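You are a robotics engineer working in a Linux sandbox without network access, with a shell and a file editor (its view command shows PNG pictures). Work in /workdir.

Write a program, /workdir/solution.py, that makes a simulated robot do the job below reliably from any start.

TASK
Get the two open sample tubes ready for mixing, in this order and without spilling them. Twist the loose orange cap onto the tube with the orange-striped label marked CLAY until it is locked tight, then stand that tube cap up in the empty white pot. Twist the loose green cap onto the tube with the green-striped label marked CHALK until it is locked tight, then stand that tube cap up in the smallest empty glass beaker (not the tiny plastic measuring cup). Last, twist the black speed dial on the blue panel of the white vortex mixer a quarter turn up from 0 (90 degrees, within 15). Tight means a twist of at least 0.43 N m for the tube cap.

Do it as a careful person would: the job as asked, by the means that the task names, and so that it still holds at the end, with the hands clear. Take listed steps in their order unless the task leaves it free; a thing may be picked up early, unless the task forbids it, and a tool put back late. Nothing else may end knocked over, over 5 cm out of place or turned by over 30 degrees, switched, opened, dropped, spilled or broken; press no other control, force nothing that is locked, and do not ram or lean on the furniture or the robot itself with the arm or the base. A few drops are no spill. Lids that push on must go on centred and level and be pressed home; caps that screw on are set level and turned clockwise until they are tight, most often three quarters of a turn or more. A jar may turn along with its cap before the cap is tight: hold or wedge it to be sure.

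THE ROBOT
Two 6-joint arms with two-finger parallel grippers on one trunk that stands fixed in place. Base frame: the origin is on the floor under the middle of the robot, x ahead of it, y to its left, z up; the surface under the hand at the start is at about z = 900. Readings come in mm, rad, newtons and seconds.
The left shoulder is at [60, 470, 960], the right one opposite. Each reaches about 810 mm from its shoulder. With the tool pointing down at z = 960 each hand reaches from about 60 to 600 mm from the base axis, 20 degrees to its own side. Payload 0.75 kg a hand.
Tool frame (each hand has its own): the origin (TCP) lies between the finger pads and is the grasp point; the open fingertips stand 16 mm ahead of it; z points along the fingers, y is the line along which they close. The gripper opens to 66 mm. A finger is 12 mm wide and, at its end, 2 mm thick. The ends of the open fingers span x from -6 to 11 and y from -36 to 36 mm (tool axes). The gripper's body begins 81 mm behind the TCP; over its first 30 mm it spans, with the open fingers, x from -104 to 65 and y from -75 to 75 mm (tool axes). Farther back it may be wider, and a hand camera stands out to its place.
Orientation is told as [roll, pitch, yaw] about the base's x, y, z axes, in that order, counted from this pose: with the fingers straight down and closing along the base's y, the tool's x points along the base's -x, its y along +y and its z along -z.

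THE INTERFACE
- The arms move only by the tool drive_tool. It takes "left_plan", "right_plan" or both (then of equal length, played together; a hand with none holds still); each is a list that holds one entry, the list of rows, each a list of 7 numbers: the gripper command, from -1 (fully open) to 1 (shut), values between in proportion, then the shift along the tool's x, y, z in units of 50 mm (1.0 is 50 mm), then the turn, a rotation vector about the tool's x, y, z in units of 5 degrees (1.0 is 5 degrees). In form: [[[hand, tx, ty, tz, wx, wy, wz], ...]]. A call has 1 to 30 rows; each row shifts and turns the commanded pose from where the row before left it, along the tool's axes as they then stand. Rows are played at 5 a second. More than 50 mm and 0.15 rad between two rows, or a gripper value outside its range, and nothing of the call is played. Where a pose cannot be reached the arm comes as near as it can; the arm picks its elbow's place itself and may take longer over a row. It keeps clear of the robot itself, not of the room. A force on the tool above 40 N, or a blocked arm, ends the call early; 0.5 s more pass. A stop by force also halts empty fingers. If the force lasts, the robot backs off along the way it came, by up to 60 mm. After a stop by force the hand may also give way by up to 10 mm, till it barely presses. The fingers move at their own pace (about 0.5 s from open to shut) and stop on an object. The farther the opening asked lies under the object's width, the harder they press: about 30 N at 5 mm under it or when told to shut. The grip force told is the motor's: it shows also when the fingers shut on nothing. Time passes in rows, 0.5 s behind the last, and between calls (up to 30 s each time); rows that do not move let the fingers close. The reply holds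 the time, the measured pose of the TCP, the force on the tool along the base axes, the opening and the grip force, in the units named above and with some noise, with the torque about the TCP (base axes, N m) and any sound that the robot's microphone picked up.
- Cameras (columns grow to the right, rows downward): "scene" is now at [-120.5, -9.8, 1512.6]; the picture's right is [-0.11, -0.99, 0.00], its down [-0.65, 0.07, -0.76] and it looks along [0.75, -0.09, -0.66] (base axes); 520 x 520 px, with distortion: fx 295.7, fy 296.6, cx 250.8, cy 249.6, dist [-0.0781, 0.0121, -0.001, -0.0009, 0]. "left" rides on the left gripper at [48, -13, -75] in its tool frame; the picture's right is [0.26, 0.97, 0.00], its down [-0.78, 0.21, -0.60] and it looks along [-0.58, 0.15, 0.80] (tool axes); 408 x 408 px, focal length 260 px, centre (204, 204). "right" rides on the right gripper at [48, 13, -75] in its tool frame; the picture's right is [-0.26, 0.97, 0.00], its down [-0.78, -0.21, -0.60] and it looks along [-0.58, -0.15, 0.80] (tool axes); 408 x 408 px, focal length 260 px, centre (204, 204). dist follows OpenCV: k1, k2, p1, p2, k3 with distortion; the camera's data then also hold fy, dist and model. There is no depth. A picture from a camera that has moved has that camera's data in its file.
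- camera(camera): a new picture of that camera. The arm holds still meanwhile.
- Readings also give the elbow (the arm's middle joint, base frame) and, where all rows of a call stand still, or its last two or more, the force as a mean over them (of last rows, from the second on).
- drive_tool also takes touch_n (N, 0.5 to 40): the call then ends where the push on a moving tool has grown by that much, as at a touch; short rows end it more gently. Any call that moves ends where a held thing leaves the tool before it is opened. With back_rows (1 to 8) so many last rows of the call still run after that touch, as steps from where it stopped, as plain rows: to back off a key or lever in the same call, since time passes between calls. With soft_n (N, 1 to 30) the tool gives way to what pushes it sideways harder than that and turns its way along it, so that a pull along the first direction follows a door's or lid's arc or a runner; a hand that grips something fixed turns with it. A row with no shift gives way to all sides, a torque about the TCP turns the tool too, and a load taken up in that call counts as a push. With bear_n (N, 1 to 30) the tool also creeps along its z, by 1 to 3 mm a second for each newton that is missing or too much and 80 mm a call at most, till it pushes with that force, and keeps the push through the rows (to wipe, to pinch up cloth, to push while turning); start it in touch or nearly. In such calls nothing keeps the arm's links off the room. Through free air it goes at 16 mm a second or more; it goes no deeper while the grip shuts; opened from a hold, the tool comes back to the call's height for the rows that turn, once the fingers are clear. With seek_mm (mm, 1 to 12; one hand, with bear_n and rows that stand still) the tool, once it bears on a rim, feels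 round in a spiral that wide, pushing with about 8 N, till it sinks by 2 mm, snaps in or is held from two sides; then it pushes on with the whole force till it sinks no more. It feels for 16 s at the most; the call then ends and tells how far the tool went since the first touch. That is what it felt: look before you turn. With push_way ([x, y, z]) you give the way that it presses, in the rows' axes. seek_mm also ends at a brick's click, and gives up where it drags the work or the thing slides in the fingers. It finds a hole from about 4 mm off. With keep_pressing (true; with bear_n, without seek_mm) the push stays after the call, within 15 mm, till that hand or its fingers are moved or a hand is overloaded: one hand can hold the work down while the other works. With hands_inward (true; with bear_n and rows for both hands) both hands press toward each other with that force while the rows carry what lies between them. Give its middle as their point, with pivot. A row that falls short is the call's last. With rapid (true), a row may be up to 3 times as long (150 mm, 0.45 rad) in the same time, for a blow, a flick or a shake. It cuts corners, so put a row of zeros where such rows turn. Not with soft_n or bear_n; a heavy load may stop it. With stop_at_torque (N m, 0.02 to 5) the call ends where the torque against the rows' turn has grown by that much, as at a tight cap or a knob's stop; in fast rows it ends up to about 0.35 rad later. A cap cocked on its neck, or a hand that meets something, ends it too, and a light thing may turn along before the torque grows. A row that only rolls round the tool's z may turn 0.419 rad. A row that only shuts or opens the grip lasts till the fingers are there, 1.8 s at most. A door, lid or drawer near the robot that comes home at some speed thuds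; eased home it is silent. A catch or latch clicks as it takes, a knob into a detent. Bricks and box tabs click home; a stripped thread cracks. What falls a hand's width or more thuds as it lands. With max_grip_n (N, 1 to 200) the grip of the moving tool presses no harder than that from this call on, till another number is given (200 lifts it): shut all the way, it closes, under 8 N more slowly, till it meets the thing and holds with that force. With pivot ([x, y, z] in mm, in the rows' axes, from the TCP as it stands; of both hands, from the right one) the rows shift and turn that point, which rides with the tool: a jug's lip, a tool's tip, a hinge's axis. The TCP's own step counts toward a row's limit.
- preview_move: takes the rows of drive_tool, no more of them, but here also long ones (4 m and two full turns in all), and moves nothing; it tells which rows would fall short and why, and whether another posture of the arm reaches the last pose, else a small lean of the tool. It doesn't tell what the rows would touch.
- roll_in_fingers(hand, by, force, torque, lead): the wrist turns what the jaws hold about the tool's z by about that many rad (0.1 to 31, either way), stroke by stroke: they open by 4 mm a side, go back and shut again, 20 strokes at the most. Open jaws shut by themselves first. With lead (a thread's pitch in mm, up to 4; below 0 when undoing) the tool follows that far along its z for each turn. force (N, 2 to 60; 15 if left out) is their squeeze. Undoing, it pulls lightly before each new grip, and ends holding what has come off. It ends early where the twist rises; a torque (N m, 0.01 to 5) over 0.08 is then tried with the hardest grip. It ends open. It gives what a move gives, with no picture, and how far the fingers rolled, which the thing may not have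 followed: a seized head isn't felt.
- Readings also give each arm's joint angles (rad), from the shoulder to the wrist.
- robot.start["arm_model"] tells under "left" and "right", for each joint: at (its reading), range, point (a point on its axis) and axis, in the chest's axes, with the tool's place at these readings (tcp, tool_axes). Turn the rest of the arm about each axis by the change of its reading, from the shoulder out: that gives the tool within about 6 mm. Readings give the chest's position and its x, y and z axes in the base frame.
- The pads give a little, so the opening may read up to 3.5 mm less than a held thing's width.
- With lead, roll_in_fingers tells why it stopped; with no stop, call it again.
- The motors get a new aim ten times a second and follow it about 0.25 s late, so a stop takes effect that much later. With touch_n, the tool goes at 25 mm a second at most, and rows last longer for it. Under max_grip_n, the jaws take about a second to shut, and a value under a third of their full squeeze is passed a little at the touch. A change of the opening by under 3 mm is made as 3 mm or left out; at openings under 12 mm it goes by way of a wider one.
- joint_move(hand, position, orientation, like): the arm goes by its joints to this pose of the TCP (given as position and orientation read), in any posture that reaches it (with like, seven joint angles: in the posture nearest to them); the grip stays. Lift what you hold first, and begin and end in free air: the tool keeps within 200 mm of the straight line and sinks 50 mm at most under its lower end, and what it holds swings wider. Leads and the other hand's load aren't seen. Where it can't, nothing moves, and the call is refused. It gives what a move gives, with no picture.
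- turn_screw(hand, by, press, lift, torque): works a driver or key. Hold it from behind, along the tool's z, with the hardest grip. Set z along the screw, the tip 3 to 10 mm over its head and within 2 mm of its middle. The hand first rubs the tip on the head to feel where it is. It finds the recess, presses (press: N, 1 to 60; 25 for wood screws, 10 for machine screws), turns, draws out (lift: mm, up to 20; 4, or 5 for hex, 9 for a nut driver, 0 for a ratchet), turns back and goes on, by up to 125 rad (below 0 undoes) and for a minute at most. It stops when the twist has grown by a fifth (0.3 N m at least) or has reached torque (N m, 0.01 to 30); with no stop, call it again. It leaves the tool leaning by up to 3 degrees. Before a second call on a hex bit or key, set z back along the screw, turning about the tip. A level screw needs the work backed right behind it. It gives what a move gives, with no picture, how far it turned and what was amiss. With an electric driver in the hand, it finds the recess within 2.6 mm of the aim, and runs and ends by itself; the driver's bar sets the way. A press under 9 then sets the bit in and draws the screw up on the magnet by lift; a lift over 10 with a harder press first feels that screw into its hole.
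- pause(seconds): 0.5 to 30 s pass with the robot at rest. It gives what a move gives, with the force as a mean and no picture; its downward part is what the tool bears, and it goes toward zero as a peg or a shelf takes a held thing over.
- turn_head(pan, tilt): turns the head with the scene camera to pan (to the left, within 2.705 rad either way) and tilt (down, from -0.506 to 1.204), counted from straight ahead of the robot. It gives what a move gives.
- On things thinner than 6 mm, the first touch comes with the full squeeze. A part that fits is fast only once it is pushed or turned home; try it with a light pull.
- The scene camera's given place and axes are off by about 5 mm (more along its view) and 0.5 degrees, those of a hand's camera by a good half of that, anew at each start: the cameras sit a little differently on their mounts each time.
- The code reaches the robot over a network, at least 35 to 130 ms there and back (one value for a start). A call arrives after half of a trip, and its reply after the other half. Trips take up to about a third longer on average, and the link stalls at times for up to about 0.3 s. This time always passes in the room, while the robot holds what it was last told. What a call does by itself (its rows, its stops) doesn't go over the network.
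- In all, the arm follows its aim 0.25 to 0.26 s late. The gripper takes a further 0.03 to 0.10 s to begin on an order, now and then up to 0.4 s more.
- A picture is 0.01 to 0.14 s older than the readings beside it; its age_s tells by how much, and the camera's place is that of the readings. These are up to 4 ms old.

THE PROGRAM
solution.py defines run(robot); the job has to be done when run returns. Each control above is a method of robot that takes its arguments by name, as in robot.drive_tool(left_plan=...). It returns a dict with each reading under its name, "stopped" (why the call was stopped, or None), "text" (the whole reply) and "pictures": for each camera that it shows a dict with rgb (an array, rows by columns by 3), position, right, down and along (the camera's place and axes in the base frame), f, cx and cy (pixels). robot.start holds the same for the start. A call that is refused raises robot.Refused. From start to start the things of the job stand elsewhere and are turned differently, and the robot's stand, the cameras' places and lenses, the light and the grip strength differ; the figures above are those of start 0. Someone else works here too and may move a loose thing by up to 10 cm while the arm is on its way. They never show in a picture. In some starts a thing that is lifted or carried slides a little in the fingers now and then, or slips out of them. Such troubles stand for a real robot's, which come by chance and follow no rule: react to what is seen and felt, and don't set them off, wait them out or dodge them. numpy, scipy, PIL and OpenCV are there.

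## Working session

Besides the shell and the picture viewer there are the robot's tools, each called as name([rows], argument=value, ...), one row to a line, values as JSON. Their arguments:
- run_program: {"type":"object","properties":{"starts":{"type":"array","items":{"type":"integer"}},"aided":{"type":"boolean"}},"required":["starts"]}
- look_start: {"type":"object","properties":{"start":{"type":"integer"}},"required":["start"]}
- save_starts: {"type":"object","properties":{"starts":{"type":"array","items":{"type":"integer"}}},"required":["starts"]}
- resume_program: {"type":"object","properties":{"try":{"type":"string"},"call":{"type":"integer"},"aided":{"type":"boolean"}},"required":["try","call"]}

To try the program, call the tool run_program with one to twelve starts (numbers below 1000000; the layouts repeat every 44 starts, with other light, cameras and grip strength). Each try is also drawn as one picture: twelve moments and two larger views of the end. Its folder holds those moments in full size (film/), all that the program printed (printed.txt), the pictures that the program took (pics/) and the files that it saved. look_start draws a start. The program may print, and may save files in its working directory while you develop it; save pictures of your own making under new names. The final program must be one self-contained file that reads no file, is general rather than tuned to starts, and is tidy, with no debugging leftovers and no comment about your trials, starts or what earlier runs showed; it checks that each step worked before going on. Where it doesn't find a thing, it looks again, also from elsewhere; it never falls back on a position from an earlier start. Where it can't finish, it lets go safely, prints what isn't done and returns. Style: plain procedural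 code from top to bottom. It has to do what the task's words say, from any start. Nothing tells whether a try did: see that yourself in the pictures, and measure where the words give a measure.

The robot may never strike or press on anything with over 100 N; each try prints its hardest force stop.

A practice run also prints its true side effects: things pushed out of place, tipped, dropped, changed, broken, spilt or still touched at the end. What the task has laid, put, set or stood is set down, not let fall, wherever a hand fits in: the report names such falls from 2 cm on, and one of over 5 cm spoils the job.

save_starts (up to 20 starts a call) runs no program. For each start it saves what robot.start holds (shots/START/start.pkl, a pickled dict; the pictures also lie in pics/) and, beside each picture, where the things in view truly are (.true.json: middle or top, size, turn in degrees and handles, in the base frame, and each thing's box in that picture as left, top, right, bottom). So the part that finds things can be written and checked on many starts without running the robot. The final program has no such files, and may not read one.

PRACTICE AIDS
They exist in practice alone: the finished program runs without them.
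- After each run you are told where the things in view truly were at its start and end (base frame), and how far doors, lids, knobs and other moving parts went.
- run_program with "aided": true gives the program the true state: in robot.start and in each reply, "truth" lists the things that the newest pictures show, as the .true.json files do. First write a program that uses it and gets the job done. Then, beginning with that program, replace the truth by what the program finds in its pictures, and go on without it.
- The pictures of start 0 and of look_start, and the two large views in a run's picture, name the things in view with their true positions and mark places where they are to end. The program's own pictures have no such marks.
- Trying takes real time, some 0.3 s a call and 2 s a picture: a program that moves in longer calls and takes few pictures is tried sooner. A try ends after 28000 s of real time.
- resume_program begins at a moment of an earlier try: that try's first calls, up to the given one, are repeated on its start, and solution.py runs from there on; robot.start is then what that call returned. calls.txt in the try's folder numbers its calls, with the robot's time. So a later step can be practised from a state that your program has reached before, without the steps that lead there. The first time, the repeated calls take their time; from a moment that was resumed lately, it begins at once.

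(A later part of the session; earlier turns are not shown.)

```bash
cd /workdir; ls; ls runs | tail -10; wc -l src/*
```

```text
__pycache__
dev
exp
pics
runs
shots
solution.py
src
start0
tmp
tools
033_start1003
033_start1004
034_start1013
034_start1019
034_start1025
034_start1031
035_start1019
035_start1031
035_start1037
035_start1041
   51 src/0_head.py
  315 src/a_arm.py
   66 src/b_view.py
  174 src/c_outline.py
   97 src/d_calibrate.py
  165 src/d_survey.py
  257 src/e_plan.py
  358 src/f_steps.py
    1 src/y_note.py
   40 src/z_run.py
 1524 total
```

```bash
cd /workdir; cat src/0_head.py src/a_arm.py src/b_view.py
```

```text
"""Cap two sample tubes, stand them in the pot and the beaker, and set the mixer's dial."""
import warnings
from itertools import product

import cv2
import numpy as np
from scipy.optimize import least_squares
from scipy.spatial import cKDTree
from scipy.spatial.distance import cdist
from scipy.spatial.transform import Rotation

warnings.filterwarnings("ignore", message="Gimbal lock")

# The robot (mm, rad).
HANDS = ("left", "right")
SHOULDER = {"left": np.array([60.0, 470, 960]), "right": np.array([60.0, -470, 960])}
UPPER_ARM, FOREARM, HAND_LENGTH, ELBOW_BEND = 305.85, 300.0, 199.7, 0.196
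JOINT_LOW = np.array([-3.0, -1.75, 0.1, -3.0, -1.78, -3.0])
JOINT_HIGH = np.array([3.0, 1.2, 3.0, 3.0, 2.17, 3.0])
JOINT_SENSE = {"left": np.array([-1, 1, 1, -1, 1, -1]), "right": np.ones(6)}
JOINT_DEADBAND = np.array([0.0008, 0.0012, 0.0015, 0.003, 0.003, 0.004])
TOOL_DOWN = np.diag([-1.0, 1.0, -1.0])
FULL_OPENING, OPENING = 66.0, 58.0
FINGER_OUTLINE = np.array([[12.4, 13.6, -6], [9.2, 0, 16], [-1.2, 0, 16], [-11.9, 2.9, -14]])
UP = np.array([0.0, 0.0, 1.0])

# Balls (x, y, z, radius) that enclose an open hand, in its own axes.
FINGER_BALLS = np.array([[4, 3, 10, 7], [2, 6, -6, 11], [8, 10, -26, 13], [-8, 10, -26, 13],
                         [14, 14, -50, 16], [-14, 14, -50, 16], [0, 14, -72, 18]]) + [0, OPENING / 2, 0, 0]
BODY_BALLS = np.vstack([[[0, y, -95, 20] for y in range(-60, 61, 24)], [[0, 0, z, 42] for z in (-140, -172, -205)],
                        [[51, 13, -87, 17], [51, -13, -87, 17], [-55, 0, -126, 23], [-92, 0, -126, 23]]])
HAND_BALLS = np.vstack([BODY_BALLS, FINGER_BALLS, FINGER_BALLS * [1, -1, 1, 1], [[0, 0, z, 12] for z in (-5, -30, -55)]])

# The things (mm).
TABLE, OVERHEAD = 900.0, 1130.0
JOBS = (("CLAY tube", "orange cap", "pot"), ("CHALK tube", "green cap", "beaker"))
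THINGS = ("pot", "orange cap", "green cap", "dial", "CLAY tube", "CHALK tube", "beaker")
SIZES = {"tube": (15, 110), "capped tube": (18, 114), "cap": (18, 12), "pot": (32, 90), "beaker": (28, 71)}
RIM, CAP_SEAT = 110.0, 101.5
DIAL_HEIGHT, DIAL_DIP, DIAL_TURN = 53.0, 0.63, np.pi / 2

state = {}


class Trouble(Exception):
    """A step didn't work as meant."""


def form(name):
    """What a thing is, apart from its colour."""
    return "capped tube" if name in state["capped"] else name.split()[-1]
# ---------------------------------------------------------------- arm geometry

def turn(axis, angle):
    """Rotation matrix about a unit axis."""
    return Rotation.from_rotvec(np.multiply(axis, angle)).as_matrix()


def turn_y(angle):
    c, s = np.cos(angle), np.sin(angle)
    return np.array([[c, 0, s], [0, 1, 0], [-s, 0, c]])


def turn_z(angle):
    c, s = np.cos(angle), np.sin(angle)
    return np.array([[c, -s, 0], [s, c, 0], [0, 0, 1]])


def rotvec(matrix):
    return Rotation.from_matrix(matrix).as_rotvec()


def unit(v):
    return v / np.linalg.norm(v, axis=-1, keepdims=True)


def at_height(point, z):
    return np.array([point[0], point[1], z], float)


def tool_axes(heading, dip, roll=0.0):
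    """Tool pointing along a heading and dipping under the horizon, its camera underneath."""
    return turn_z(heading) @ turn_y(dip + np.pi / 2) @ turn_z(roll)


def other(hand):
    return HANDS[hand == "left"]


def outward(hand, point):
    """Heading from a hand's shoulder to a point."""
    return np.arctan2(point[1] - SHOULDER[hand][1], point[0] - SHOULDER[hand][0])


def span(hand, point):
    """Horizontal distance from a hand's shoulder to a point."""
    return np.hypot(point[1] - SHOULDER[hand][1], point[0] - SHOULDER[hand][0])


def chain(q):
    """TCP, tool axes and elbow for six joint angles, counted from the shoulder."""
    base = turn_z(q[0])
    elbow = (base @ turn_y(q[1] + ELBOW_BEND))[:, 2] * UPPER_ARM
    forearm = base @ turn_y(q[1] + q[2])
    axes = forearm @ turn_z(q[3]) @ turn_y(q[4]) @ turn_z(q[5])
    return elbow + forearm[:, 2] * FOREARM + axes[:, 2] * HAND_LENGTH, axes, elbow


def shoulder(hand):
    return SHOULDER[hand] + state["errors"][hand]["shoulder"]


def forward(hand, q):
    """TCP, tool axes and elbow in the base frame."""
    point, axes, elbow = chain(q)
    return point + shoulder(hand), axes, elbow + shoulder(hand)


def inverse(hand, point, axes, near=None):
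    """Joint angles for a pose (elbow up, wrist nearest to `near`); None if out of reach."""
    wrist = point - axes[:, 2] * HAND_LENGTH - shoulder(hand)
    cosine = (wrist @ wrist - UPPER_ARM ** 2 - FOREARM ** 2) / (2 * UPPER_ARM * FOREARM)
    if abs(cosine) > 0.992:
        return None
    bend = np.arccos(cosine)
    heading = np.arctan2(wrist[1], wrist[0])
    lean = (np.arctan2(np.hypot(wrist[0], wrist[1]), wrist[2])
            - np.arctan2(FOREARM * np.sin(bend), UPPER_ARM + FOREARM * cosine))
    local = (turn_z(heading) @ turn_y(lean + bend)).T @ axes
    pitch, twist = np.arccos(np.clip(local[2, 2], -1, 1)), np.arctan2(local[1, 2], local[0, 2])
    if abs(twist - (0.0 if near is None else near[3])) > np.pi / 2:
        pitch, twist = -pitch, twist - np.pi * np.sign(twist)
    rest = (turn_z(twist) @ turn_y(pitch)).T @ local
    q = np.array([heading, lean - ELBOW_BEND, bend + ELBOW_BEND,
                  twist, pitch, np.arctan2(rest[1, 0], rest[0, 0])])
    return q if leeway(hand, q) > 0 else None


def leeway(hand, q):
    """The angle that is left to the joint nearest its limit."""
    read = q - state["errors"][hand]["joints"]
    return min((read - JOINT_LOW).min(), (JOINT_HIGH - read).min())


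def posture(hand, point, axes, near=None):
    """Joint angles for a pose that has to be within reach."""
    q = inverse(hand, point, axes, near)
    if q is None:
        raise Trouble(f"the {hand} arm can't reach {np.round(point)}")
    return q


def give(q):
    """How far each soft joint sags under gravity, and how far friction makes it trail."""
    angles = np.cumsum([q[1], q[2], q[4]]) + [ELBOW_BEND, 0, 0]
    load = np.sin(angles) @ [0.61, 0.60, 0.20]
    sag = np.array([0, 0.026 * load, 0.006, 0, 0.004 * np.sin(angles[2]), 0])
    drag = np.array([0.0025, 0.004 + 0.0135 * load, 0.006, 0.0025, 0.0035, 0.0025])
    return sag, drag


# ---------------------------------------------------------------- moving

def call(name, **arguments):
    """Use one control of the robot and keep its readings."""
    try:
        reply = getattr(state["robot"], name)(**arguments)
    except state["robot"].Refused as refusal:
        raise Trouble(f"the robot refused: {refusal}") from None
    if "clock" in reply:
        state["reading"] = reply
    return reply


def as_read(hand):
    """An arm's joint angles, TCP and tool axes as its motors tell them."""
    reading = state["reading"]
    q = np.delete(reading[hand + "_joint angles"], 2) * JOINT_SENSE[hand]
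    axes = Rotation.from_euler("xyz", reading[hand + "_orientation"]).as_matrix() @ TOOL_DOWN
    return q, np.array(reading[hand + "_position"], float), axes


def corrected(read, errors):
    """The true TCP and tool axes of an arm whose readings have these errors."""
    q, point, axes = read
    (before, old_axes, _), (after, new_axes, _) = chain(q), chain(q + errors["joints"])
    return point + after - before + errors["shoulder"], new_axes @ old_axes.T @ axes


def joints(hand):
    return as_read(hand)[0] + state["errors"][hand]["joints"]


def pose(hand):
    return corrected(as_read(hand), state["errors"][hand])


def gap(hand):
    return state["reading"][hand + "_finger_gap"]


def rows_between(hand, start, end):
    """The rows that take the commanded pose from start to end."""
    shift, spin = end[0] - start[0], rotvec(start[1].T @ end[1])
    count = int(max(np.linalg.norm(shift) / 48, np.linalg.norm(spin) / 0.145)) + 1
    rows = []
    for k in range(count):
        axes = start[1] @ turn(spin, k / count)
        step = np.r_[axes.T @ shift / 50, np.degrees(spin) / 5] / count
        rows.append([state["grip"][hand]] + step.tolist())
    return rows


def present(hand):
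    """The posture that matches an arm's pose, which is read more finely than its joints."""
    q = inverse(hand, *pose(hand), joints(hand))
    return joints(hand) if q is None or abs(q - joints(hand)).max() > 0.02 else q


def drive(hand, postures, **options):
    """Drive through postures, a row each, leading every joint by its error, sag and friction; gives why it stopped."""
    def command(q, way):
        sag, drag = give(q)
        return chain(q - state["errors"][hand]["joints"] - sag + drag * way)

    q, way = present(hand), state["way"][hand]
    aim, rows, ways = command(q, way), [], []
    for goal in postures:
        moving = abs(goal - q) > JOINT_DEADBAND
        q, way = np.where(moving, goal, q), np.where(moving, np.sign(goal - q), way)
        last, aim = aim, command(q, way)
        rows += rows_between(hand, last, aim)
        ways += [way] * (len(rows) - len(ways))
    for k in range(0, len(rows), 30):
        reply = call("drive_tool", **{hand + "_plan": [rows[k:k + 30]]}, **options)
        if reply["stopped"] or "out of reach" in reply["text"]:
            slacken(hand)
            return reply["stopped"] or "out of reach"
        state["way"][hand] = ways[min(k + 29, len(rows) - 1)]
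    return None


def follow(hand, poses, **options):
    """Drive through poses; gives why it stopped."""
    postures = [joints(hand)]
    for point, axes in poses:
        postures.append(posture(hand, point, axes, postures[-1]))
    return drive(hand, postures[1:], **options)


def slacken(hand):
    """Note that the robot has made the measured pose its commanded one."""
    sag, drag = give(joints(hand))
    state["way"][hand] = np.clip(sag / drag, -1, 1)


def line(start, end, step=30.0, spin_step=0.11):
    """Poses along a straight line, easing into the last one."""
    spin = rotvec(end[1] @ start[1].T)
    count = max(np.linalg.norm(end[0] - start[0]) / step, np.linalg.norm(spin) / spin_step)
    shares = np.arange(1, int(count) + 2) / (int(count) + 1)
    if count > 0.6:
        shares = np.r_[shares[:-1], 1 - 0.3 * shares[0], 1]
    return [(start[0] + (end[0] - start[0]) * s, turn(spin, s) @ start[1]) for s in shares]


def move(hand, point, axes=None, within=1.5, step=30.0):
    """Go straight to a pose and correct until the readings lie near enough to it."""
    axes = pose(hand)[1] if axes is None else axes
    for attempt in range(5):
        here = pose(hand)
        off = np.linalg.norm(point - here[0])
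        askew = np.linalg.norm(rotvec(axes @ here[1].T))
        if off < within and askew < 0.008 + 0.004 * within:
            return
        stopped = follow(hand, line(here, (point, axes), step))
        # In a stretched arm the joints' friction alone can read as a force that stops it.
        if stopped and (attempt or joints(hand)[2] > 0.8):
            raise Trouble(f"the {hand} hand was stopped: {stopped}")
    if np.linalg.norm(point - pose(hand)[0]) > within + 6:
        raise Trouble(f"the {hand} hand doesn't get to {np.round(point)}")


def lifted(hand, q, share=1.0):
    """A posture a good way higher: lifted about the shoulder or, close to that, straight up."""
    point, axes, _ = forward(hand, q)
    near = span(hand, point - HAND_LENGTH * axes[:, 2]) < 270
    straight = inverse(hand, point + 130 * share * UP, axes, q) if near else None
    return q - [0, 0.3 * share, 0, 0, 0, 0] if straight is None else straight


def arm_balls(hand, q):
    """Balls (x, y, z, radius) that enclose a hand and its forearm."""
    point, axes, elbow = forward(hand, q)
    forearm = elbow + np.outer([0.3, 0.5, 0.7, 0.85], point - HAND_LENGTH * axes[:, 2] - elbow)
    return np.vstack([np.c_[point + HAND_BALLS[:, :3] @ axes.T, HAND_BALLS[:, 3]], np.c_[forearm, [42] * 4]])


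def lowest(hand, q):
    """The height of a hand's lowest part."""
    point, axes, _ = forward(hand, q)
    return point[2] + (HAND_BALLS[:, :3] @ axes[2] - HAND_BALLS[:, 3]).min()


def raised(hand, q, height=OVERHEAD):
    """A posture lifted until the hand is high over everything."""
    while lowest(hand, q) < height:
        q = lifted(hand, q, 0.1)
    return q


def swing(hand, q):
    """Go by the joints to a posture in free air, no lower than the way's ends."""
    state["parked"].discard(hand)
    floor = min(lowest(hand, joints(hand)), lowest(hand, q)) - 12
    # The rows may end early where the wrist passes through straight.
    for _ in range(3):
        postures = [joints(hand)]
        for between in np.linspace(joints(hand), q, 200):
            between = raised(hand, between, floor)
            (point, axes, _), (last_point, last_axes, _) = chain(between), chain(postures[-1])
            if np.linalg.norm(point - last_point) > 36 or np.trace(axes @ last_axes.T) < 1 + 2 * np.cos(0.115):
                postures.append(between)
        stopped = drive(hand, postures[1:] + [q])
        if not stopped and abs(joints(hand) - q).max() < 0.25:
            return
        note("swing", hand, stopped, joints(hand), q)
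    reposture(hand, q)


def reposture(hand, q):
    """Leave it to the robot to bring an arm into a posture in free air."""
    read = q - state["errors"][hand]["joints"]
    point, axes, _ = chain(read)
    reply = call("joint_move", hand=hand, position=(point + SHOULDER[hand]).tolist(),
                 orientation=Rotation.from_matrix(axes @ TOOL_DOWN).as_euler("xyz").tolist(),
                 like=np.insert(read * JOINT_SENSE[hand], 2, 0).tolist())
    slacken(hand)
    if reply["stopped"]:
        raise Trouble(f"the {hand} arm was stopped: {reply['stopped']}")


def go_to(hand, point, axes):
    """From high up, swing over a pose and come down to it."""
    swing(hand, raised(hand, posture(hand, point, axes)))
    move(hand, point, axes, within=5)


def rise(hand):
    move(hand, *forward(hand, raised(hand, joints(hand)))[:2], within=25)


def park(*hands):
    """Take hands out of the way of the scene camera and of each other."""
    for hand in hands:
        if hand not in state["parked"]:
            side = 1 if hand == "left" else -1
            swing(hand, inverse(hand, np.array([280, 400 * side, 1200.0]), tool_axes(-0.3 * side, 1.4)))
            state["parked"].add(hand)


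def set_grip(hand, opening, **options):
    """Ask for an opening in mm; 0 shuts the fingers."""
    state["grip"][hand] = float(np.clip(1 - 2 * opening / FULL_OPENING, -1, 1))
    row = [state["grip"][hand], 0, 0, 0, 0, 0, 0]
    call("drive_tool", **{hand + "_plan": [[row]]}, **options)
# ---------------------------------------------------------------- pictures

def view_of(picture):
    """A picture with its camera's place, axes and lens, and its colours on a log scale."""
    colours = np.log(np.asarray(picture["rgb"], np.float32) + 12)
    return {"place": np.array(picture["position"], float),
            "axes": np.array([picture["right"], picture["down"], picture["along"]], float).T,
            "focal": np.array([picture["f"], picture.get("fy", picture["f"])], float),
            "centre": np.array([picture["cx"], picture["cy"]], float),
            "dist": picture.get("dist"), "colours": colours, "grey": colours.mean(2),
            "open": np.pad(np.ones(np.subtract(colours.shape[:2], 4), np.float32), 2)}


def project(view, points):
    """Pixels of points in the base frame."""
    local = (points - view["place"]) @ view["axes"]
    flat = local[..., :2] / np.maximum(local[..., 2:], 1.0)
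    if view["dist"] is not None:
        k1, k2, p1, p2, k3 = view["dist"]
        r2 = (flat ** 2).sum(-1, keepdims=True)
        gain = 1 + r2 * (k1 + r2 * (k2 + r2 * k3)) + 2 * (flat @ [[p2], [p1]])
        flat = flat * gain + r2 * [p2, p1]
    return view["centre"] + view["focal"] * flat


def sample(image, pixels):
    """Interpolated values of an image at an array of pixels."""
    flat = pixels.reshape(-1, 2).astype(np.float32)
    padded = np.resize(flat, (len(flat) // 1024 + 1, 1024, 2))
    values = cv2.remap(image, padded, None, cv2.INTER_LINEAR, borderMode=cv2.BORDER_REPLICATE)
    return values.reshape(-1, *image.shape[2:])[:len(flat)].reshape(pixels.shape[:-1] + image.shape[2:])


def hues(view):
    """Brightness, redness and blueness of each pixel, relative to the white things in the picture."""
    low, high = np.percentile(view["grey"][view["open"] > 0], [70, 95])
    white = np.median(view["colours"][(view["grey"] >= low) & (view["grey"] <= high)], 0)
    return (view["colours"] - white) @ np.float32([[1 / 3, 1, 0], [1 / 3, -1, -1], [1 / 3, 0, 1]])


def finger_corners(hand):
    """The corners of both fingers' outlines in the base frame, as the readings place them."""
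    point, axes = pose(hand)
    corners = (FINGER_OUTLINE + [0, gap(hand) / 2, 0]) * np.array([[[1, -1, 1]], [[1, 1, 1]]])
    return point + corners @ axes.T


def aimed(view, errors):
    """A hand camera's view with the place and axes that it truly has, given its arm's errors."""
    point, axes = corrected(view["read"], errors)
    axes = axes @ turn(errors["aim"], 1)
    return dict(view, place=point + axes @ (view["mount"] + errors["eye"]), axes=axes @ view["facing"])


def look(hand):
    """Take a picture with a hand's camera, and mask the fingers out."""
    view = view_of(call("camera", camera=hand)["pictures"][hand])
    _, point, axes = view["read"] = as_read(hand)
    view["mount"], view["facing"] = (view["place"] - point) @ axes, axes.T @ view["axes"]
    view = aimed(view, state["errors"][hand])
    hidden = np.zeros(view["open"].shape, np.uint8)
    for back, tip, heel, root in project(view, finger_corners(hand)):
        wedge = [tip + 600 * unit(back - tip), tip, heel, heel + 600 * unit(root - heel)]
        cv2.fillPoly(hidden, [np.round(wedge).astype(np.int32)], 1)
    view["open"] *= 1 - cv2.dilate(hidden, np.ones((7, 7), np.uint8))
    return view
```

```bash
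cd /workdir; cat src/f_steps.py src/z_run.py
```

```text
# ---------------------------------------------------------------- taking and putting

WIDTHS = {"cap": (31, 37.5), "tube": (16, 29.5), "capped tube": (30, 37.5), "dial": (21, 29)}


def measure(hand, name, reach, shape=None):
    """Bring a thing's place up to date with a hand's camera; gives its foot."""
    shape = shape or form(name)
    score, foot, _ = fit_shape(look(hand), shape, state["places"][name], reach, rise=1.5)
    if score < SURE[shape]:
        del state["places"][name]
        raise Trouble(f"the {name} isn't where it was")
    state["places"][name] = at_height(foot, TABLE)
    return foot


def holds(hand, name):
    return WIDTHS[form(name)][0] < gap(hand) < WIDTHS[form(name)][1]


def grip(hand, name):
    set_grip(hand, 0)
    note("grip", name, hand, gap(hand))
    if not holds(hand, name):
        raise Trouble(f"the {hand} hand didn't get hold of the {name}")


def release(hand, back=55):
    """Open a hand and draw it back along its fingers."""
    set_grip(hand, OPENING)
    point, axes = pose(hand)
    move(hand, point - back * axes[:, 2] + 8 * UP, within=6)


def touch_down(hand, target):
    """Lower a hand toward a pose and feel for what bears it there, in short steps."""
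    move(hand, target[0] + 6 * UP, target[1], within=2.5, step=10)
    for _ in range(8):
        height = pose(hand)[0][2]
        follow(hand, [(at_height(target[0], height - 3.5), target[1])])
        if pose(hand)[0][2] > height - 1.4:
            note("down", pose(hand)[0] - target[0])
            return
    raise Trouble(f"the {hand} hand finds nothing to stand on")


def close_in(name, stance):
    """Bring an open hand round a thing, measuring it on the way; gives its foot."""
    hand = stance[0]
    go_to(hand, *reach_route(name, stance, state["places"][name])[0])
    move(hand, *reach_route(name, stance, measure(hand, name, 18))[1], within=3)
    foot = measure(hand, name, 6)
    move(hand, *reach_route(name, stance, foot)[2])
    return foot


def carry(hand, name, route, trail):
    """Move a held thing through poses, which are added to its trail."""
    for target in route:
        trail.append(pose(hand))
        move(hand, *target, within=2.5, step=20)
        note("carried", name, gap(hand))
        if not holds(hand, name):
            raise Trouble(f"the {name} slipped out of the fingers")


def give_up(hand, name, trail):
    """Take a held thing back the way it came and let go; forget where a lost thing was."""
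    if trail and holds(hand, name):
        for target in trail[:0:-1]:
            move(hand, *target, within=3, step=20)
        touch_down(hand, trail[0])
    else:
        state["places"].pop(name, None)
    release(hand)


def shift(name, stance, spot):
    """Carry a thing low over the table to a spot."""
    hand, trail = stance[0], []
    foot = close_in(name, stance)
    try:
        grip(hand, name)
        carry(hand, name, [grasp_pose(name, stance, end, lift=15) for end in (foot, spot)], trail)
        touch_down(hand, grasp_pose(name, stance, spot))
    except Trouble:
        give_up(hand, name, trail)
        raise
    release(hand)
    rise(hand)
    settle(name, spot)


def settle(name, place):
    """Note where the robot itself has put a thing."""
    state["places"][name] = place
    state["looks"].pop(name, None)


def prepare(plan, *names):
    """Survey and plan a step, first carrying things to where the plan wants them."""
    for _ in range(4):
        survey()
        errand, *stances = plan(*names)
        note("stances", errand, stances)
        if not errand:
            return stances
        shift(*errand)
    raise Trouble(f"found no good place for the {names[0]}")


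# ---------------------------------------------------------------- capping

CAP_AHEAD = 18.5        # from the TCP to the lower edge of a held cap
FIRST_ROLL, LAST_ROLL = -2.75, 2.85
TIGHT = 0.56            # N m as read, which includes about 0.09 of the wrist's friction


def roll_by(hand, angle, pace, **options):
    """Turn a hand clockwise about its fingers' axis; gives why it was stopped."""
    count = min(int(abs(angle) / pace) + 1, 30)
    row = [state["grip"][hand], 0, 0, 0, 0, 0, np.degrees(angle / count) / 5]
    stopped = call("drive_tool", **{hand + "_plan": [[row] * count]}, **options)["stopped"]
    if options:
        slacken(hand)
    return stopped


def twist(hand):
    """The torque with which a hand turns clockwise."""
    return -np.dot(state["reading"][hand + "_ft_torque"], as_read(hand)[2][:, 2])


def over_tube(hand, foot, height, roll):
    """The pose that holds a cap level at a height over a tube's foot, with the wrist rolled to an angle."""
    point = at_height(foot, TABLE + height + CAP_AHEAD)
    axes = axes_at((hand, 0, np.pi / 2, 0), foot)
    return point, axes @ turn_z(roll + state["errors"][hand]["joints"][5] - posture(hand, point, axes)[5])


def wrist_roll(hand):
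    return as_read(hand)[0][5]


def bear_down(hand):
    """Keep a held tube lightly pressed on the table."""
    follow(hand, [(pose(hand)[0] - 2.5 * UP, pose(hand)[1])])


def hold_tube(tube, stance, capper):
    """Grip a tube from the side, while the capping hand watches it from above."""
    holder = stance[0]
    go_to(holder, *hold_pose(stance, measure(capper, tube, 18), 65, 12))
    foot = measure(capper, tube, 6)
    note("picture", look(holder))
    move(holder, *hold_pose(stance, foot, 25), within=2)
    move(holder, *hold_pose(stance, foot), within=1.2)
    note("picture", look(holder))
    set_grip(holder, 0)
    note("grip", tube, gap(holder))
    if not 20 < gap(holder) < 29:
        raise Trouble(f"the {holder} hand didn't get hold of the {tube}")
    bear_down(holder)
    return foot


def seen(view, shape, guess, reach):
    """Foot and axis of something right before a hand's camera, at a known height."""
    score, foot, axis = fit_shape(view, shape, guess, reach, rise=0.3)
    if score < SURE[shape]:
        raise Trouble(f"can't make out the {shape}")
    return foot, axis


def seat_cap(cap, capper, holder, foot, ahead):
    """Steer a held cap onto a held tube by the holding hand's camera, sliding it lightly over the rim if it lands there."""
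    def height():
        return pose(capper)[0][2] - ahead - TABLE - RIM

    for _ in range(3):
        move(capper, *over_tube(capper, foot, RIM + ahead + 12, FIRST_ROLL), within=2.5)
        for step, sink in enumerate((6, 3.5, 5.5, 0.7, 0.7, 0.7, 0.7)):
            view, (point, axes) = look(holder), pose(capper)
            if not holds(capper, cap):
                raise Trouble(f"the {cap} slipped out of the fingers")
            if step < 3:
                place, axis = seen(view, "rim", at_height(foot, TABLE), 4)
                rim, sink = place + RIM * axis, height() - (6, 2.5, -3)[step]
            off = at_height(rim - seen(view, "cap from below", point - ahead * UP, 6)[0], 0)
            follow(capper, [(point + off - sink * UP, axes)])
            note("steer", step, off, at_height(pose(capper)[0] - point - off, height()), rim - foot)
            if step > 1 and height() < -2.2:
                return
        follow(capper, [(pose(capper)[0] + 12 * UP, axes)])
    raise Trouble(f"the {cap} won't go over the tube's mouth")


def wind_back(hand, name):
    """Take a new grip on a cap, wound back for more twisting."""
    set_grip(hand, 46)
    roll_by(hand, FIRST_ROLL + 1 - wrist_roll(hand), 0.4)
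    grip(hand, name)


def run_down(cap, capper):
    """Spin a seated cap down its thread until it resists."""
    for _ in range(3):
        stopped = roll_by(capper, LAST_ROLL - wrist_roll(capper), 0.17, bear_n=4, stop_at_torque=0.14)
        note("run", stopped, wrist_roll(capper), twist(capper), pose(capper)[0], gap(capper))
        if stopped:
            return
        wind_back(capper, cap)
    raise Trouble(f"the {cap} turns without catching its thread")


def tighten(cap, capper, holder):
    """Hold the tube deep in the fingers and twist its cap in small steps until it is tight."""
    set_grip(holder, 40)
    point, axes = pose(holder)
    move(holder, point + 14 * unit(at_height(axes[:, 2], 0)), axes, within=2)
    set_grip(holder, 0)
    bear_down(holder)
    note("deep", gap(holder))
    for step in range(24):
        if wrist_roll(capper) > LAST_ROLL:
            wind_back(capper, cap)
        roll_by(capper, np.clip((TIGHT - twist(capper)) / 1.5, 0.04, 0.15), 0.04, bear_n=10 + step // 2)
        note("tight", wrist_roll(capper), twist(capper), gap(capper), gap(holder), pose(capper)[0])
        if twist(capper) >= TIGHT:
            return
    raise Trouble(f"the {cap} doesn't get tight")


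def screw_on(tube, cap):
    """Twist a cap onto a tube with one hand while the other holds the tube."""
    hold, fetch = prepare(plan_capping, tube, cap)
    holder, capper, trail, foot = hold[0], other(hold[0]), [], state["places"][tube]
    if fetch:
        cap_foot = close_in(cap, fetch)
    try:
        if fetch:
            grip(capper, cap)
            carry(capper, cap, [reach_route(cap, fetch, cap_foot + 15 * UP)[0]], trail)
            home = joints(capper)
        swing(capper, posture(capper, *watch_pose(capper, foot)))
        try:
            foot = hold_tube(tube, hold, capper)
            swing(capper, posture(capper, *over_tube(capper, foot, RIM + 45, FIRST_ROLL)))
            note("friction", twist(capper), gap(capper))
            move(capper, *over_tube(capper, foot, RIM + 12 if fetch else CAP_SEAT, FIRST_ROLL), within=2)
            if fetch:
                seat_cap(cap, capper, holder, foot)
                state["capped"].add(tube)
                state["done"].add(cap)
                del state["places"][cap], trail[:]
                settle(tube, at_height(foot, TABLE))
            else:
                grip(capper, cap)
            run_down(cap, capper)
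            tighten(cap, capper, holder)
        finally:
            if not trail:
                set_grip(capper, OPENING)
            move(capper, at_height(pose(capper)[0], max(pose(capper)[0][2], TABLE + RIM + 65)), within=8)
            set_grip(holder, OPENING)
            if holder not in state["parked"]:
                move(holder, *hold_pose(hold, foot, 65, 12), within=8)
                swing(capper, posture(capper, *watch_pose(capper, foot)))
                note("picture", look(capper))
                rise(holder)
                park(holder)
    except Trouble:
        if trail:
            if holds(capper, cap):
                swing(capper, home)
            give_up(capper, cap, trail)
        raise


# ---------------------------------------------------------------- standing a tube in a vessel

def stand_in(tube, vessel):
    """Carry a capped tube to a vessel and stand it on the vessel's floor."""
    take, lift, put = prepare(plan_delivery, tube, vessel)
    hand, trail = put[0], []
    go_to(hand, *deliver_route(tube, put, vessel, state["places"][vessel])[0])
    move(hand, *deliver_route(tube, put, vessel, measure(hand, vessel, 18))[1], within=3)
    target = at_height(measure(hand, vessel, 6), TABLE)
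    rise(hand)
    foot = close_in(tube, take)
    _, above, down, _ = deliver_route(tube, put, vessel, target)
    try:
        grip(hand, tube)
        note("picture", look(hand))
        carry(hand, tube, [grasp_pose(tube, take, foot, lift=lift), grasp_pose(tube, put, target, lift=lift), above], trail)
        fit_shape(look(hand), "rim of " + vessel, target, 6, rise=1.5)
        trail.append(above)
        for depth in (18, 32):
            follow(hand, line(pose(hand), (above[0] - depth * UP, above[1]), 8))
        note("entered", pose(hand)[0] - above[0])
        if pose(hand)[0][2] > above[0][2] - 26:
            raise Trouble(f"the {tube} doesn't go into the {vessel}")
        touch_down(hand, down)
    except Trouble:
        give_up(hand, tube, trail)
        raise
    release(hand, 45)
    score, cap, _ = fit_shape(look(hand), "cap", target + (CAP_SEAT + 4) * UP, 22, rise=4, lean=0.08)
    rise(hand)
    if score < SURE["cap"]:
        del state["places"][tube]
        raise Trouble(f"the {tube} isn't seen standing in the {vessel}")
    settle(tube, at_height(cap, TABLE + 5))
    state["done"] |= {tube, vessel}


# ---------------------------------------------------------------- the dial

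def read_dial(hand, place, reach):
    """The dial's place as a hand measures it, and how far its pointer has turned clockwise from the top."""
    view = look(hand)
    score, face, _ = fit_shape(view, "dial", place + DIAL_HEIGHT * UP, reach, axis=-PANEL[2])
    if score < SURE["dial"]:
        del state["places"]["dial"]
        raise Trouble("the dial isn't where it was")
    angles = np.radians(np.arange(-90, 270))
    rays = np.c_[-np.sin(angles), np.cos(angles)] @ PANEL[:2]
    light = sample(np.exp(view["grey"]), project(view, face + np.arange(5, 11.1, 0.5)[:, None, None] * rays)).mean(0)
    angle = angles[np.convolve(np.tile(light, 3), np.hanning(21), "same")[360:720].argmax()]
    note("pointer", np.degrees(angle))
    return face - DIAL_HEIGHT * UP, angle


def set_dial():
    """Twist the dial until its pointer shows a quarter turn."""
    survey()
    angle = 0.0
    for _ in range(6):
        stance, stroke = plan_dial(DIAL_TURN - angle)
        note("stances", stance, stroke)
        hand, place = stance[0], state["places"]["dial"]
        park(other(hand))
        go_to(hand, *dial_pose(stance, place, 120))
        place, _ = read_dial(hand, place, 18)
        move(hand, *dial_pose(stance, place, 45), within=3)
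        place, angle = read_dial(hand, place, 6)
        stroke = np.clip(DIAL_TURN - angle, min(stroke, 0) - 0.1, max(stroke, 0) + 0.1)
        move(hand, *dial_pose(stance, place))
        try:
            grip(hand, "dial")
            follow(hand, [dial_pose(stance, place, 0, share * stroke) for share in np.linspace(0, 1, 20)[1:]])
        finally:
            release(hand, 45)
        _, angle = read_dial(hand, place, 6)
        rise(hand)
        if abs(angle - DIAL_TURN) < 0.12:
            return
    raise Trouble("the dial doesn't come to a quarter turn")
# ---------------------------------------------------------------- the job

def attempt(step, *arguments):
    """Run a step; gives whether it worked."""
    try:
        step(*arguments)
        return True
    except Trouble as trouble:
        print(f"{step.__name__}: {trouble}")
        return False


def stand_clear(hand):
    if hand not in state["parked"]:
        set_grip(hand, OPENING)
        attempt(rise, hand)
        park(hand)


def run(robot):
    state.update(robot=robot, reading=robot.start, places={}, looks={}, capped=set(), done=set(), parked=set(),
                 grip=dict.fromkeys(HANDS, -1.0), way={hand: np.zeros(6) for hand in HANDS},
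                 errors={hand: {kind: 0 * doubt for kind, doubt in DOUBTS.items()} for hand in HANDS})
    call("turn_head", pan=0, tilt=0.75)
    for hand in HANDS:
        set_grip(hand, OPENING)
    steps = [("the arms aren't calibrated", calibrate)]
    for tube, cap, vessel in JOBS:
        steps += [(f"the {cap} isn't tight on the {tube}", screw_on, tube, cap),
                  (f"the {tube} doesn't stand in the {vessel}", stand_in, tube, vessel)]
    steps.append(("the dial isn't set", set_dial))
    failures = 0
    while steps and failures < 5:
        if attempt(*steps[0][1:]):
            steps, failures = steps[1:], 0
        else:
            failures += 1
        for hand in HANDS:
            attempt(stand_clear, hand)
    print("Not done: " + "; ".join(step[0] for step in steps) if steps else "Done.")
```

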